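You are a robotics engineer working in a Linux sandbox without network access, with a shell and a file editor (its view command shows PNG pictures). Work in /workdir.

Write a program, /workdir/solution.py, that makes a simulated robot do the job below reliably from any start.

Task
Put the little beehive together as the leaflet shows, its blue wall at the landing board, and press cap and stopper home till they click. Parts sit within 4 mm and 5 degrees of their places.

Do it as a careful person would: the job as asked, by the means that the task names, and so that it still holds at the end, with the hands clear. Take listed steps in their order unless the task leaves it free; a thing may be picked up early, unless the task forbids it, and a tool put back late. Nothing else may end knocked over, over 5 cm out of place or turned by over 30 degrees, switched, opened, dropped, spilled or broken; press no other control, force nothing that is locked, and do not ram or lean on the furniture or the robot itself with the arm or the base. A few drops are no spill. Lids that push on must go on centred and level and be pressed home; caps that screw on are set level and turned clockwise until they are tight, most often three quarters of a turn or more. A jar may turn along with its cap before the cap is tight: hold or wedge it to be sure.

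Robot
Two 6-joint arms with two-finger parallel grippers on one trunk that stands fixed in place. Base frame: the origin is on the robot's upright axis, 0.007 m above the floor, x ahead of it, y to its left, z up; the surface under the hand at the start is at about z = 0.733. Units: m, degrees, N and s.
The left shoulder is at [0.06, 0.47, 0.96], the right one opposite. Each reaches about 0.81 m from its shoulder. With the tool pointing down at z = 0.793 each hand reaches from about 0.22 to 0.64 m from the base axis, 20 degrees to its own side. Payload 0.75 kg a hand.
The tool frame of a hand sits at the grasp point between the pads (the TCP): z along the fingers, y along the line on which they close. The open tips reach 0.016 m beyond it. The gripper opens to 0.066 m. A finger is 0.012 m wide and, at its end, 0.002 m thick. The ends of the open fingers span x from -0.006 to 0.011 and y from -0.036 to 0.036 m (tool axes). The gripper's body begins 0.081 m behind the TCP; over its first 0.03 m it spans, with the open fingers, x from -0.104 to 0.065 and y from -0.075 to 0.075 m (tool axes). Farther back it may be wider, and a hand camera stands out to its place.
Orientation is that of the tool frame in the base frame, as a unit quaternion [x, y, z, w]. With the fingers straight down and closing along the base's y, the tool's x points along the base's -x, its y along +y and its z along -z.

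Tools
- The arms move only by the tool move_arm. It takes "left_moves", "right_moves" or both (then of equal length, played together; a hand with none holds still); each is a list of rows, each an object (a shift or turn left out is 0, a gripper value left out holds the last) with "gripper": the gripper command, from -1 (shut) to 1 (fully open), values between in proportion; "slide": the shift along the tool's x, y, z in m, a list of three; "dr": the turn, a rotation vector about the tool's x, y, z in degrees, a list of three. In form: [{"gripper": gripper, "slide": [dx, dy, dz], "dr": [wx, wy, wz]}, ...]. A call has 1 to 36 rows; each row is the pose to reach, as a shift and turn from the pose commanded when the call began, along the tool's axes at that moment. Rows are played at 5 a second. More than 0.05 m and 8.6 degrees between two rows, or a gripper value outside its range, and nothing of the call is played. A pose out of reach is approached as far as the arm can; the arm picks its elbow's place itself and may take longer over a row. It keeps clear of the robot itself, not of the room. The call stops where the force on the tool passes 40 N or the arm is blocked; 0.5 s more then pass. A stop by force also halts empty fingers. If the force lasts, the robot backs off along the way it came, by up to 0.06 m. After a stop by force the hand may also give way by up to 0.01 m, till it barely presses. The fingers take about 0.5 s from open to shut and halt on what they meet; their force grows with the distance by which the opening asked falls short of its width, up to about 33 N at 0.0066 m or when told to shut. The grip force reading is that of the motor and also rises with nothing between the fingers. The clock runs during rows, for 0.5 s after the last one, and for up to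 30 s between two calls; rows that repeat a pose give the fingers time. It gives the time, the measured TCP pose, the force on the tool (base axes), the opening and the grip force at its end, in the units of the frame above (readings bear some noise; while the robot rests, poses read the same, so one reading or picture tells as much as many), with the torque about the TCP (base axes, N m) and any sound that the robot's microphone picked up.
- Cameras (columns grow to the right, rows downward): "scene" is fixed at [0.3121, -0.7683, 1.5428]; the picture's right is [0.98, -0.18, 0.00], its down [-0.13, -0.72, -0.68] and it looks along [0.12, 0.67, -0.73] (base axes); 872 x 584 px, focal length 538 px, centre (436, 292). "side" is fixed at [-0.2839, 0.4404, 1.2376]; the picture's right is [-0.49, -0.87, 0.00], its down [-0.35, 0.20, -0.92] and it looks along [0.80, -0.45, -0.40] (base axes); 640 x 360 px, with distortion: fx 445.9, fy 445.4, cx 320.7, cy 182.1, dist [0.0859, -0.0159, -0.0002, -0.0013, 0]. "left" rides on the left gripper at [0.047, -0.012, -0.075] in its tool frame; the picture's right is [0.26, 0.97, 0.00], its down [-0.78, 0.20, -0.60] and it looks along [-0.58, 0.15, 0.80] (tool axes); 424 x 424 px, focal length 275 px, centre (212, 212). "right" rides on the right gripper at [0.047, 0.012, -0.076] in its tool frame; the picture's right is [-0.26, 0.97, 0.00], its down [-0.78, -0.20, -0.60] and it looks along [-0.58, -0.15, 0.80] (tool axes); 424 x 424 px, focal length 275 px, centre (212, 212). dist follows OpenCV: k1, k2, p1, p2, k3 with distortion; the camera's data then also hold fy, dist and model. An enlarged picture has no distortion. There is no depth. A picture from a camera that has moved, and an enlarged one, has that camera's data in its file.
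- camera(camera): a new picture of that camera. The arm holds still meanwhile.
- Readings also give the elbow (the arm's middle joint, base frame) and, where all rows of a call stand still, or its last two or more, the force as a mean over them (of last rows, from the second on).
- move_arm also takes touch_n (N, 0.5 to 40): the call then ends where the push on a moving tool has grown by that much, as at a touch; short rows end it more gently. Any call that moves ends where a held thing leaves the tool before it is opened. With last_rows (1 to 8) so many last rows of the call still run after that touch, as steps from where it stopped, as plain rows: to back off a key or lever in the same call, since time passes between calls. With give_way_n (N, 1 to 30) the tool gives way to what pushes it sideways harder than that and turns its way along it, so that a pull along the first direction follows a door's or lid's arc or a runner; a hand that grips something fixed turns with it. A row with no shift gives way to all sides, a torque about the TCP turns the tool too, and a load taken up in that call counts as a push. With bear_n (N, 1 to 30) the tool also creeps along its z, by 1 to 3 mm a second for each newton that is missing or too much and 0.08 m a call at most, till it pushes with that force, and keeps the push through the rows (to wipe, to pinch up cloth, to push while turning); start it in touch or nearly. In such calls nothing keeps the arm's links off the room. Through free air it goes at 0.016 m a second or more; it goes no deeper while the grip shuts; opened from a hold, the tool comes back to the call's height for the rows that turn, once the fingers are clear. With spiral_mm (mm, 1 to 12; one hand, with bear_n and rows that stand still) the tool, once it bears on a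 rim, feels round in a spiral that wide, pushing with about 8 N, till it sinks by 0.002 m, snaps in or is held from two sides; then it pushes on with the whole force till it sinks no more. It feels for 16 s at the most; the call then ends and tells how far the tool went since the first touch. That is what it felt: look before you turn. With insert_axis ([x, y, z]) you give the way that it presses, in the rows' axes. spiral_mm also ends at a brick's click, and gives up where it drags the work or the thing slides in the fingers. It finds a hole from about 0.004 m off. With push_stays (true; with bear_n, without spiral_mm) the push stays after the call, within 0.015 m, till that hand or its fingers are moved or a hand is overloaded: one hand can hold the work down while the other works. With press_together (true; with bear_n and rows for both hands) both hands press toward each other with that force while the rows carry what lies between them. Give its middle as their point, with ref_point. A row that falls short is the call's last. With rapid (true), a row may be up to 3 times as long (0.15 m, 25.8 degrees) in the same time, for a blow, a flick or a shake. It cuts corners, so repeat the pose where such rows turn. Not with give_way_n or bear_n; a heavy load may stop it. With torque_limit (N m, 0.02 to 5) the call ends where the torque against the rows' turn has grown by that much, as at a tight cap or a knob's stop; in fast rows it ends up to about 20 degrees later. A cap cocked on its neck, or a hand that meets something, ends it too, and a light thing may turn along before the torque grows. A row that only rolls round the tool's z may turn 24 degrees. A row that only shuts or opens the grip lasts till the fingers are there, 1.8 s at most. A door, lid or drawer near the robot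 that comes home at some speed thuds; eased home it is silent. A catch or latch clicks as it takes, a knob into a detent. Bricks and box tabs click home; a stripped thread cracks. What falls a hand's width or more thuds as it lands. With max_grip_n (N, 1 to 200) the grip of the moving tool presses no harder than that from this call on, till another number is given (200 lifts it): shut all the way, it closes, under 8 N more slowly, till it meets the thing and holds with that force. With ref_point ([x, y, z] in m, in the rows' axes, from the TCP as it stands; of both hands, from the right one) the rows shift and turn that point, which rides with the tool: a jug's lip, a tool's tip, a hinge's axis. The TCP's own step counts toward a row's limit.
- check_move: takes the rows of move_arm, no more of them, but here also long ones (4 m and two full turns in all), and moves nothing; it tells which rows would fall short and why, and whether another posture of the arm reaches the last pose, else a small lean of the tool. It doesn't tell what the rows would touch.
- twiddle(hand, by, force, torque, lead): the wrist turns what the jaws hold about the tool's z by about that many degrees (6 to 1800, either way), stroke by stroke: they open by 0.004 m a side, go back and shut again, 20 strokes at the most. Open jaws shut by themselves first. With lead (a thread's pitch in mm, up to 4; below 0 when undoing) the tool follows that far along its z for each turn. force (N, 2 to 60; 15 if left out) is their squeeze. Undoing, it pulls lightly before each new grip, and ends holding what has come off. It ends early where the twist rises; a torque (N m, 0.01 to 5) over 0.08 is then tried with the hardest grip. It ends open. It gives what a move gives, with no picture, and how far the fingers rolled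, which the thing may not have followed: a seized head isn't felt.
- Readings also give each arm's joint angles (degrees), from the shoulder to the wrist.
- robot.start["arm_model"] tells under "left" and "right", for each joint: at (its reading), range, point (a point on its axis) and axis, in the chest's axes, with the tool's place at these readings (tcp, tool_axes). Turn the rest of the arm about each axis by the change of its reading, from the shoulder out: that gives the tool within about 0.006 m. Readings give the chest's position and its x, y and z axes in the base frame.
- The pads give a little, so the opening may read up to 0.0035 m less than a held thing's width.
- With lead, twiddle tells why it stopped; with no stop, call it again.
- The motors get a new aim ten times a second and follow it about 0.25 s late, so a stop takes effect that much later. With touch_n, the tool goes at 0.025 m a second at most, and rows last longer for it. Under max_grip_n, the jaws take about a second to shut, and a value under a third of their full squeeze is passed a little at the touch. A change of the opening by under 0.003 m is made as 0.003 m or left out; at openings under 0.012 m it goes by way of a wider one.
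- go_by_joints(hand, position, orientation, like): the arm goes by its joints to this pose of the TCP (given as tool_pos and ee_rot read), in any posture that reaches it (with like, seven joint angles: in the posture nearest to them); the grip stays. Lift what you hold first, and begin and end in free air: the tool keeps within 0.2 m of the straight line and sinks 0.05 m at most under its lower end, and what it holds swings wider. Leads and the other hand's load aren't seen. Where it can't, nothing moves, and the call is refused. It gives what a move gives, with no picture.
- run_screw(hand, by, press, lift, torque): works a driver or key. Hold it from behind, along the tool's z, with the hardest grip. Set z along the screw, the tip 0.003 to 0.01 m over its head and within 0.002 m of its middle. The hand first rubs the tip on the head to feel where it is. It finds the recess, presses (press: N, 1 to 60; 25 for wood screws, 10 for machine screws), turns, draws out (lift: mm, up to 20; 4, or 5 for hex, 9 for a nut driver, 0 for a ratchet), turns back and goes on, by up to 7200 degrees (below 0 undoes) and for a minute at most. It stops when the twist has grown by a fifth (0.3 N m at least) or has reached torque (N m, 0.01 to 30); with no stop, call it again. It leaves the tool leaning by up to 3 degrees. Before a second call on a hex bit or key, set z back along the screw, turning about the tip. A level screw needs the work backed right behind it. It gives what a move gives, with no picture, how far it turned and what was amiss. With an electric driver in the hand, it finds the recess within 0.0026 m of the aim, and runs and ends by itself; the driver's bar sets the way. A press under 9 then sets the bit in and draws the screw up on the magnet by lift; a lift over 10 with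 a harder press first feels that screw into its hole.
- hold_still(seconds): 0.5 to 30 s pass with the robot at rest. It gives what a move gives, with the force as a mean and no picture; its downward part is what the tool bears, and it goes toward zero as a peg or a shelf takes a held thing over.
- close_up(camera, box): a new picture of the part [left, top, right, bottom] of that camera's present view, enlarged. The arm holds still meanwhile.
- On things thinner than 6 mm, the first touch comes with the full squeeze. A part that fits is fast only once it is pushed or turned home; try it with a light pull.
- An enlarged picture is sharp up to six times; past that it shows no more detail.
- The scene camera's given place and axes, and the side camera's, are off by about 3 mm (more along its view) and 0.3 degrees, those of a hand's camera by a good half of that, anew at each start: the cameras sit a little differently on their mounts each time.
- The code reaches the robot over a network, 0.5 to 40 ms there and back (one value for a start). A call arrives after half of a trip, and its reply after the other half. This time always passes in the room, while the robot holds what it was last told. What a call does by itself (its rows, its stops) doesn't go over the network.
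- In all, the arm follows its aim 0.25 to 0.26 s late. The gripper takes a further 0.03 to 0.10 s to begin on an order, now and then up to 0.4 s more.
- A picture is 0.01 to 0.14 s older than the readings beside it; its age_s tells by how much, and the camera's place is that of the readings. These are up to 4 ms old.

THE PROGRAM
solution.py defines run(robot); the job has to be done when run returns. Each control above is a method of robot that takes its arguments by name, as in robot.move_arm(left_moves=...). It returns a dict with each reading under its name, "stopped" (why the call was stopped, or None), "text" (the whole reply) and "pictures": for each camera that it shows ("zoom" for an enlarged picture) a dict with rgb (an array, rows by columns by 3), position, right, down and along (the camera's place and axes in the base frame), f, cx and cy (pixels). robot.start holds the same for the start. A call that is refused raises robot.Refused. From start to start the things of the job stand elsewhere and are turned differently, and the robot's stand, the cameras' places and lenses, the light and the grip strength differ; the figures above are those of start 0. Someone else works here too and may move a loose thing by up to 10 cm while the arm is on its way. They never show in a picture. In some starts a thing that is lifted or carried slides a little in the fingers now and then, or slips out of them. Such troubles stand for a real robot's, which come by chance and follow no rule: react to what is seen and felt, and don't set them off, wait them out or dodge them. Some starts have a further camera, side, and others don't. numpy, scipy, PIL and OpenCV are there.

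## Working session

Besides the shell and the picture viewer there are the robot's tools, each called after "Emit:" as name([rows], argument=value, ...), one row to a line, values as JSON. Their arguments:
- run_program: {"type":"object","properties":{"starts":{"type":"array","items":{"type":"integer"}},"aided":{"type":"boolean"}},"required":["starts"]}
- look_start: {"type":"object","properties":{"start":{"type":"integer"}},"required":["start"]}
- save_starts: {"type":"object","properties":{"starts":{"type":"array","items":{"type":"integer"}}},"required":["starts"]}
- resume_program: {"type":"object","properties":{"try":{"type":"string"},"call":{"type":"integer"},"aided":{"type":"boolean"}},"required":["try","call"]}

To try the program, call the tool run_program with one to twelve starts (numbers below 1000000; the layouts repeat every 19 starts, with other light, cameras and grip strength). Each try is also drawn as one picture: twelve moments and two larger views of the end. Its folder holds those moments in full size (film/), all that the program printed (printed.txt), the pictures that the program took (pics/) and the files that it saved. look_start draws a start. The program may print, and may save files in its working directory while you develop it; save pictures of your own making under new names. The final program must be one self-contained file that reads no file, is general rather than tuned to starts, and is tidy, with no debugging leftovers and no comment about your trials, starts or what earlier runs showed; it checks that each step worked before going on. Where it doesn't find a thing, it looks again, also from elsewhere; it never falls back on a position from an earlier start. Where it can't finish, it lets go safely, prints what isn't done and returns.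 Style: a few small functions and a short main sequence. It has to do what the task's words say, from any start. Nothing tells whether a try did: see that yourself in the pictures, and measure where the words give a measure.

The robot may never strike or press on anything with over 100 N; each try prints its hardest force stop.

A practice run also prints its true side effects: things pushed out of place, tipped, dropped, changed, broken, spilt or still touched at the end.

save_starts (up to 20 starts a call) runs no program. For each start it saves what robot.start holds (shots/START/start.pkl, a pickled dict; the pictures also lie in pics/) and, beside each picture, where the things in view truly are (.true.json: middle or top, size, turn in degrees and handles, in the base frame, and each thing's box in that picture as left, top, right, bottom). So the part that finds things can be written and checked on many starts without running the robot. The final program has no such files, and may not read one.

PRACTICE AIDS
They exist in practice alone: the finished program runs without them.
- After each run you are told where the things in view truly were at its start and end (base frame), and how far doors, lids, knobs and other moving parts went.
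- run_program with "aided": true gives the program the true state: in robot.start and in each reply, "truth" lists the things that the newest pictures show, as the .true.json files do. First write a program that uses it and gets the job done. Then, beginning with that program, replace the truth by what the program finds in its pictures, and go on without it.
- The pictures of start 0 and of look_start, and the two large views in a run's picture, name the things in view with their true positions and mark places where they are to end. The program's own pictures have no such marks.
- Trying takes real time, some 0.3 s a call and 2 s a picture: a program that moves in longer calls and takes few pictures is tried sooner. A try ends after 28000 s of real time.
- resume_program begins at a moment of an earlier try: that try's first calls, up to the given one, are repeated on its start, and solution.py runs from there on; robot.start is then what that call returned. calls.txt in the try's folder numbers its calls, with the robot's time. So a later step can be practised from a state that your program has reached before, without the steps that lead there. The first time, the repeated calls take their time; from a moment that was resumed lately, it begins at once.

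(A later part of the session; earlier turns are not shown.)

Emit:
run_program(starts=[220,221,222,223,224,225])

```text
start 220: the program ran to its end; ended at 2314 s after 2380 calls; force stops 0; side effects: none; picture: runs/088_start220/film.png
truly, at the start (base frame, m): hive floor middle [0.594, -0.09, 0.817], turned -127.0 degrees; blue front wall middle [0.766, 0.121, 0.808], turned -123.0 degrees; white back wall middle [0.808, 0.093, 0.808], turned -123.0 degrees; end wall middle [0.728, 0.146, 0.808], turned -123.0 degrees; end wall middle [0.692, 0.169, 0.808], turned -123.0 degrees; yellow entrance slide middle [0.414, -0.212, 0.758], turned 126.0 degrees; green vent slide middle [0.528, 0.047, 0.753], turned 96.0 degrees; comb frame middle [0.671, 0.323, 0.798], turned -126.0 degrees; comb frame middle [0.645, 0.287, 0.798], turned -126.0 degrees; comb frame middle [0.619, 0.252, 0.798], turned -126.0 degrees; comb frame middle [0.593, 0.216, 0.798], turned -126.0 degrees; black feeder middle [0.566, 0.178, 0.798], turned -126.0 degrees; sugar slab middle [0.539, 0.141, 0.793], turned -126.0 degrees; crown board middle [0.243, -0.262, 0.761], turned -115.0 degrees; queen cage middle [0.383, 0.041, 0.784], turned 149.0 degrees; hive roof middle [0.413, -0.391, 0.783], turned -139.0 degrees
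truly, at the end (base frame, m): hive floor middle [0.413, -0.275, 0.817], turned -104.0 degrees; blue front wall middle [0.365, -0.263, 0.832], turned -104.0 degrees; white back wall middle [0.488, -0.293, 0.832], turned 76.0 degrees; end wall middle [0.451, -0.179, 0.832], turned 166.0 degrees; end wall middle [0.402, -0.376, 0.832], turned -14.0 degrees; yellow entrance slide middle [0.351, -0.259, 0.819], turned -104.0 degrees; green vent slide middle [0.502, -0.297, 0.819], turned 76.0 degrees; comb frame middle [0.445, -0.21, 0.832], turned -104.0 degrees; comb frame middle [0.419, -0.312, 0.832], turned -104.0 degrees; comb frame middle [0.435, -0.244, 0.832], turned -104.0 degrees; comb frame middle [0.427, -0.279, 0.832], turned 76.0 degrees; black feeder middle [0.411, -0.347, 0.832], turned -104.0 degrees; sugar slab middle [0.411, -0.348, 0.831], turned 76.0 degrees; crown board middle [0.427, -0.277, 0.886], turned -104.0 degrees; queen cage middle [0.431, -0.261, 0.862], turned 120.0 degrees; hive roof middle [0.427, -0.278, 0.906], turned -104.0 degrees
the fingers do not get round the green slide
the fingers do not get round the end wall
stopped in row 2 (left hand): the held thing left the tool; the commanded pose is now the measured one
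stopped in row 7 (left hand): the held thing left the tool; the commanded pose is now the measured one
the fingers do not get round the end wall
the end wall has shifted in the fingers
stopped in row 10 (right hand): the held thing left the tool; the commanded pose is now the measured one
the end wall is not where it was
the end wall is out of reach
the end wall is out of reach
the fingers do not get round the yellow slide
the feeder has shifted in the fingers
the crown board has shifted in the fingers
The wall rack is not back where it stood.
The hive is put together.

start 221: the program ran to its end; ended at 1165 s after 1443 calls; force stops 0; side effects: none; picture: runs/088_start221/film.png
truly, at the start (base frame, m): hive floor middle [0.566, -0.218, 0.808], turned -85.0 degrees; blue front wall middle [0.617, 0.082, 0.799], turned -74.0 degrees; white back wall middle [0.666, 0.096, 0.799], turned -74.0 degrees; end wall middle [0.573, 0.069, 0.799], turned -74.0 degrees; end wall middle [0.533, 0.057, 0.799], turned -74.0 degrees; yellow entrance slide middle [0.538, -0.409, 0.744], turned -59.0 degrees; green vent slide middle [0.421, -0.142, 0.744], turned -67.0 degrees; comb frame middle [0.404, 0.177, 0.789], turned -103.0 degrees; comb frame middle [0.394, 0.134, 0.789], turned -103.0 degrees; comb frame middle [0.384, 0.092, 0.789], turned -103.0 degrees; comb frame middle [0.374, 0.049, 0.789], turned -103.0 degrees; black feeder middle [0.363, 0.003, 0.789], turned -103.0 degrees; sugar slab middle [0.353, -0.042, 0.785], turned -103.0 degrees; crown board middle [0.329, -0.496, 0.752], turned -93.0 degrees; queen cage middle [0.367, -0.347, 0.776], turned 40.0 degrees; hive roof middle [0.588, -0.61, 0.775], turned 12.0 degrees
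truly, at the end (base frame, m): hive floor middle [0.507, -0.323, 0.808], turned -86.0 degrees; blue front wall middle [0.458, -0.326, 0.823], turned -86.0 degrees; white back wall middle [0.583, -0.319, 0.823], turned 94.0 degrees; end wall middle [0.514, -0.222, 0.823], turned 4.0 degrees; end wall middle [0.526, -0.423, 0.823], turned 4.0 degrees; yellow entrance slide middle [0.443, -0.327, 0.811], turned -86.0 degrees; green vent slide middle [0.598, -0.318, 0.811], turned 94.0 degrees; comb frame middle [0.516, -0.252, 0.823], turned -87.0 degrees; comb frame middle [0.523, -0.357, 0.823], turned -87.0 degrees; comb frame middle [0.519, -0.287, 0.823], turned 94.0 degrees; comb frame middle [0.522, -0.322, 0.823], turned 93.0 degrees; black feeder middle [0.526, -0.392, 0.823], turned -87.0 degrees; sugar slab middle [0.526, -0.392, 0.823], turned -87.0 degrees; crown board middle [0.52, -0.322, 0.877], turned -86.0 degrees; queen cage middle [0.518, -0.305, 0.854], turned 59.0 degrees; hive roof middle [0.521, -0.323, 0.898], turned 93.0 degrees
the right hand has met something
the fingers do not get round the yellow slide
The hive is put together.

start 222: the program ran to its end; ended at 1551 s after 1808 calls; force stops 0; side effects: none; picture: runs/088_start222/film.png
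truly, at the start (base frame, m): hive floor middle [0.605, -0.05, 0.813], turned 110.0 degrees; blue front wall middle [0.563, 0.238, 0.804], turned -84.0 degrees; white back wall middle [0.612, 0.243, 0.804], turned -84.0 degrees; end wall middle [0.517, 0.233, 0.804], turned -84.0 degrees; end wall middle [0.475, 0.228, 0.804], turned -84.0 degrees; yellow entrance slide middle [0.43, -0.015, 0.749], turned -170.0 degrees; green vent slide middle [0.357, -0.214, 0.749], turned 95.0 degrees; comb frame middle [0.349, 0.307, 0.794], turned -82.0 degrees; comb frame middle [0.356, 0.263, 0.794], turned -82.0 degrees; comb frame middle [0.362, 0.22, 0.794], turned -82.0 degrees; comb frame middle [0.368, 0.176, 0.794], turned -82.0 degrees; black feeder middle [0.374, 0.414, 0.788], turned 147.0 degrees; sugar slab middle [0.382, 0.084, 0.79], turned -82.0 degrees; crown board middle [0.429, -0.385, 0.757], turned -96.0 degrees; queen cage middle [0.594, -0.261, 0.781], turned -78.0 degrees; hive roof middle [0.643, -0.444, 0.78], turned 95.0 degrees
truly, at the end (base frame, m): hive floor middle [0.504, -0.194, 0.813], turned 85.0 degrees; blue front wall middle [0.553, -0.199, 0.828], turned 85.0 degrees; white back wall middle [0.428, -0.188, 0.829], turned -95.0 degrees; end wall middle [0.482, -0.294, 0.828], turned -5.0 degrees; end wall middle [0.5, -0.092, 0.828], turned 175.0 degrees; yellow entrance slide middle [0.568, -0.2, 0.816], turned 85.0 degrees; green vent slide middle [0.413, -0.188, 0.816], turned -95.0 degrees; comb frame middle [0.491, -0.194, 0.828], turned 85.0 degrees; comb frame middle [0.488, -0.229, 0.828], turned -95.0 degrees; comb frame middle [0.495, -0.159, 0.828], turned 85.0 degrees; comb frame middle [0.485, -0.264, 0.828], turned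 -95.0 degrees; black feeder middle [0.498, -0.124, 0.828], turned 85.0 degrees; sugar slab middle [0.501, -0.124, 0.828], turned -95.0 degrees; crown board middle [0.491, -0.193, 0.882], turned 85.0 degrees; queen cage middle [0.488, -0.211, 0.859], turned 41.0 degrees; hive roof middle [0.491, -0.194, 0.903], turned 85.0 degrees
the crown board is not where it was
the crown board is not where it was
stopped in row 9 (right hand): the held thing left the tool; the commanded pose is now the measured one
the right hand has met something
the frame has shifted in the fingers
The hive is put together.

start 223: the program ran to its end; ended at 1804 s after 2108 calls; force stops 0; side effects: none; picture: runs/088_start223/film.png
truly, at the start (base frame, m): hive floor middle [0.691, -0.15, 0.812], turned 179.0 degrees; blue front wall middle [0.732, 0.138, 0.803], turned -89.0 degrees; white back wall middle [0.782, 0.139, 0.803], turned -89.0 degrees; end wall middle [0.686, 0.138, 0.803], turned -89.0 degrees; end wall middle [0.645, 0.137, 0.803], turned -89.0 degrees; yellow entrance slide middle [0.575, -0.33, 0.747], turned 131.0 degrees; green vent slide middle [0.509, -0.107, 0.753], turned -100.0 degrees; comb frame middle [0.55, 0.292, 0.793], turned -102.0 degrees; comb frame middle [0.542, 0.249, 0.793], turned -102.0 degrees; comb frame middle [0.533, 0.206, 0.793], turned -102.0 degrees; comb frame middle [0.524, 0.163, 0.793], turned -102.0 degrees; black feeder middle [0.515, 0.117, 0.793], turned -102.0 degrees; sugar slab middle [0.506, 0.072, 0.788], turned -102.0 degrees; crown board middle [0.492, -0.545, 0.756], turned 98.0 degrees; queen cage middle [0.498, -0.199, 0.779], turned 1.0 degrees; hive roof middle [0.718, -0.456, 0.778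], turned -96.0 degrees
truly, at the end (base frame, m): hive floor middle [0.52, -0.342, 0.812], turned -108.0 degrees; blue front wall middle [0.474, -0.327, 0.827], turned -108.0 degrees; white back wall middle [0.593, -0.366, 0.827], turned 72.0 degrees; end wall middle [0.564, -0.25, 0.827], turned -18.0 degrees; end wall middle [0.503, -0.443, 0.827], turned 162.0 degrees; yellow entrance slide middle [0.46, -0.322, 0.814], turned -108.0 degrees; green vent slide middle [0.607, -0.371, 0.814], turned 72.0 degrees; comb frame middle [0.556, -0.28, 0.827], turned 72.0 degrees; comb frame middle [0.524, -0.379, 0.827], turned -108.0 degrees; comb frame middle [0.544, -0.313, 0.827], turned -108.0 degrees; comb frame middle [0.534, -0.347, 0.827], turned -108.0 degrees; black feeder middle [0.513, -0.413, 0.827], turned -108.0 degrees; sugar slab middle [0.513, -0.413, 0.826], turned -108.0 degrees; crown board middle [0.534, -0.346, 0.881], turned -107.0 degrees; queen cage middle [0.54, -0.329, 0.857], turned 61.0 degrees; hive roof middle [0.535, -0.346, 0.901], turned -108.0 degrees
stopped in row 8 (left hand): the held thing left the tool; the commanded pose is now the measured one
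The hive is put together.

start 224: the program ran to its end; ended at 1314 s after 1570 calls; force stops 0; side effects: none; picture: runs/088_start224/film.png
truly, at the start (base frame, m): hive floor middle [0.537, -0.2, 0.804], turned -105.0 degrees; blue front wall middle [0.632, 0.06, 0.795], turned -120.0 degrees; white back wall middle [0.676, 0.036, 0.795], turned -120.0 degrees; end wall middle [0.592, 0.083, 0.795], turned -120.0 degrees; end wall middle [0.555, 0.104, 0.795], turned -120.0 degrees; yellow entrance slide middle [0.296, -0.054, 0.74], turned -57.0 degrees; green vent slide middle [0.483, -0.434, 0.74], turned 89.0 degrees; comb frame middle [0.453, 0.218, 0.785], turned -104.0 degrees; comb frame middle [0.443, 0.175, 0.785], turned -104.0 degrees; comb frame middle [0.432, 0.133, 0.785], turned -104.0 degrees; comb frame middle [0.422, 0.09, 0.785], turned -104.0 degrees; black feeder middle [0.41, 0.044, 0.785], turned -104.0 degrees; sugar slab middle [0.399, 0.0, 0.781], turned -104.0 degrees; crown board middle [0.275, -0.494, 0.748], turned -103.0 degrees; queen cage middle [0.551, -0.374, 0.772], turned -74.0 degrees; hive roof middle [0.496, -0.596, 0.771], turned -14.0 degrees
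truly, at the end (base frame, m): hive floor middle [0.447, -0.218, 0.804], turned -127.0 degrees; blue front wall middle [0.408, -0.188, 0.819], turned -127.0 degrees; white back wall middle [0.508, -0.264, 0.819], turned 53.0 degrees; end wall middle [0.519, -0.145, 0.819], turned 143.0 degrees; end wall middle [0.397, -0.306, 0.819], turned -37.0 degrees; yellow entrance slide middle [0.396, -0.179, 0.807], turned -127.0 degrees; green vent slide middle [0.52, -0.273, 0.807], turned 53.0 degrees; comb frame middle [0.501, -0.17, 0.819], turned 53.0 degrees; comb frame middle [0.436, -0.253, 0.819], turned -127.0 degrees; comb frame middle [0.479, -0.198, 0.819], turned -127.0 degrees; comb frame middle [0.457, -0.225, 0.819], turned -127.0 degrees; black feeder middle [0.416, -0.282, 0.819], turned 53.0 degrees; sugar slab middle [0.416, -0.28, 0.819], turned 53.0 degrees; crown board middle [0.459, -0.226, 0.873], turned -127.0 degrees; queen cage middle [0.47, -0.211, 0.85], turned -128.0 degrees; hive roof middle [0.459, -0.226, 0.894], turned 53.0 degrees
stopped in row 6 (left hand): the held thing left the tool; the commanded pose is now the measured one
The hive is put together.

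start 225: the program ran to its end; ended at 1210 s after 1461 calls; force stops 0; side effects: none; picture: runs/088_start225/film.png
truly, at the start (base frame, m): hive floor middle [0.546, -0.136, 0.799], turned -78.0 degrees; blue front wall middle [0.542, 0.175, 0.79], turned -86.0 degrees; white back wall middle [0.591, 0.179, 0.79], turned -86.0 degrees; end wall middle [0.496, 0.172, 0.79], turned -86.0 degrees; end wall middle [0.454, 0.168, 0.79], turned -86.0 degrees; yellow entrance slide middle [0.383, -0.053, 0.734], turned 112.0 degrees; green vent slide middle [0.395, -0.186, 0.734], turned 39.0 degrees; comb frame middle [0.355, 0.314, 0.78], turned -99.0 degrees; comb frame middle [0.348, 0.271, 0.78], turned -99.0 degrees; comb frame middle [0.341, 0.227, 0.78], turned -99.0 degrees; comb frame middle [0.334, 0.184, 0.78], turned -99.0 degrees; black feeder middle [0.326, 0.138, 0.78], turned -99.0 degrees; sugar slab middle [0.319, 0.092, 0.775], turned -99.0 degrees; crown board middle [0.29, -0.416, 0.743], turned -82.0 degrees; queen cage middle [0.384, 0.026, 0.766], turned -8.0 degrees; hive roof middle [0.496, -0.447, 0.765], turned -82.0 degrees
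truly, at the end (base frame, m): hive floor middle [0.428, -0.176, 0.799], turned -111.0 degrees; blue front wall middle [0.383, -0.158, 0.814], turned -111.0 degrees; white back wall middle [0.5, -0.203, 0.814], turned 69.0 degrees; end wall middle [0.478, -0.087, 0.814], turned -21.0 degrees; end wall middle [0.404, -0.276, 0.814], turned -21.0 degrees; yellow entrance slide middle [0.369, -0.152, 0.801], turned -111.0 degrees; green vent slide middle [0.513, -0.209, 0.801], turned 69.0 degrees; comb frame middle [0.466, -0.116, 0.814], turned -111.0 degrees; comb frame middle [0.429, -0.213, 0.814], turned 68.0 degrees; comb frame middle [0.454, -0.148, 0.814], turned 69.0 degrees; comb frame middle [0.442, -0.18, 0.814], turned -111.0 degrees; black feeder middle [0.416, -0.246, 0.814], turned -111.0 degrees; sugar slab middle [0.415, -0.246, 0.813], turned 68.0 degrees; crown board middle [0.441, -0.181, 0.868], turned -111.0 degrees; queen cage middle [0.447, -0.165, 0.844], turned -38.0 degrees; hive roof middle [0.442, -0.18, 0.888], turned 69.0 degrees
the stopper is not where it was
The hive is put together.
```

```bash
cd /workdir && export OMP_NUM_THREADS=1 OPENBLAS_NUM_THREADS=1; cat top.py; python3 top.py 088_start220:0.766,0.121,-123,0.808 088_start221:0.617,0.082,-74,0.799 088_start222:0.563,0.238,-84,0.804 088_start223:0.732,0.138,-89,0.803 088_start224:0.632,0.06,-120,0.795 088_start225:0.542,0.175,-86,0.79
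```

```text
"""top.py RUN:x,y,yaw,zwall ... : rectified first/last film frames, wall rack's true start outline (red) and fitted end pose (cyan)"""
import sys, json, glob, numpy as np, cv2
from PIL import Image
tiles=[]
for arg in sys.argv[1:]:
    run,v=arg.split(':'); x0,y0,yaw,zw=map(float,v.split(','))
    d=glob.glob(f'runs/{run}')[0]; cam=json.load(open(d+'/pics/000_scene.json'))
    x0+=.0192*np.sin(np.radians(yaw)); y0-=.0192*np.cos(np.radians(yaw))
    z=zw-0.0525-0.006+0.02
    R=np.array([cam[k] for k in('right','down','along')]); p=np.array(cam['position'])
    s=0.0015
    X,Y=np.mgrid[x0+0.17:x0-0.42:-s, y0+0.3:y0-0.42:-s]
    P=(np.stack([X,Y,X*0+z],-1)-p)@R.T
    u=cam['cx']+cam['f']*P[...,0]/P[...,2]; w=cam['cy']+cam['f']*P[...,1]/P[...,2]
    F=sorted(glob.glob(d+'/film/*.png')); row=[]
    px=lambda q:np.c_[(y0+0.3-q[:,1])/s,(x0+0.17-q[:,0])/s]
    def rect(x,y,a):
        c,n=np.cos(np.radians(a)),np.sin(np.radians(a))
        return px(np.array([[-1,-1],[1,-1],[1,1],[-1,1]])*[.1052,.0842]@np.array([[c,n],[-n,c]])+[x,y])
    for f in (F[0],F[-1]):
        im=np.array(Image.open(f).convert('RGB')); H,W=im.shape[:2]; k=min(W/(2*cam['cx']),H/(2*cam['cy']))
        t=cv2.remap(im,np.float32((u-cam['cx'])*k+W/2-.5),np.float32((w-cam['cy'])*k+H/2-.5),cv2.INTER_CUBIC)
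        if f==F[-1]:
            L=np.log(t.astype(np.float32)+10); brown=np.float32((L[...,0]-L[...,1]>0.17)&(t[...,0]<135))*2-1
            best=(-9e9,)
            for a in range(-60,61,2):
                m=np.zeros((221,221),np.float32); r=rect(x0,y0,yaw+a); cv2.fillConvexPoly(m,np.int32(np.rint(r-r.mean(0)+110)),1)
                sc=cv2.filter2D(brown,-1,m,borderType=cv2.BORDER_CONSTANT); sc[np.hypot(X-x0,Y-y0)>0.15]=-9e9
                i=np.unravel_index(sc.argmax(),sc.shape); best=max(best,(sc[i]/m.sum(),X[i],Y[i],a))
            print(run,'fit %.2f shift %.0f mm turn %d'%(best[0],1e3*np.hypot(best[1]-x0,best[2]-y0),best[3]))
        t=np.uint8(np.clip(t*1.5,0,255))
        cv2.polylines(t,[np.int32(rect(x0,y0,yaw))],True,(255,0,0),1)
        if f==F[-1]: cv2.polylines(t,[np.int32(rect(best[1],best[2],yaw+best[3]))],True,(0,255,255),1)
        cv2.putText(t,run[-3:],(5,20),0,0.6,(255,255,0),2); cv2.line(t,(5,35),(5+int(.05/s),35),(255,255,0),2); row.append(t[:392,:478])
    tiles.append(np.hstack(row))
while len(tiles)%2: tiles.append(tiles[0]*0)
Image.fromarray(np.vstack([np.hstack(tiles[i:i+2]) for i in range(0,len(tiles),2)])).save('v/a.jpg',quality=88)
088_start220 fit 0.84 shift 135 mm turn 56
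088_start221 fit 0.52 shift 148 mm turn 60
088_start222 fit 0.93 shift 5 mm turn 0
088_start223 fit 0.98 shift 35 mm turn -24
088_start224 fit 0.70 shift 14 mm turn 2
088_start225 fit 0.55 shift 149 mm turn 60
```

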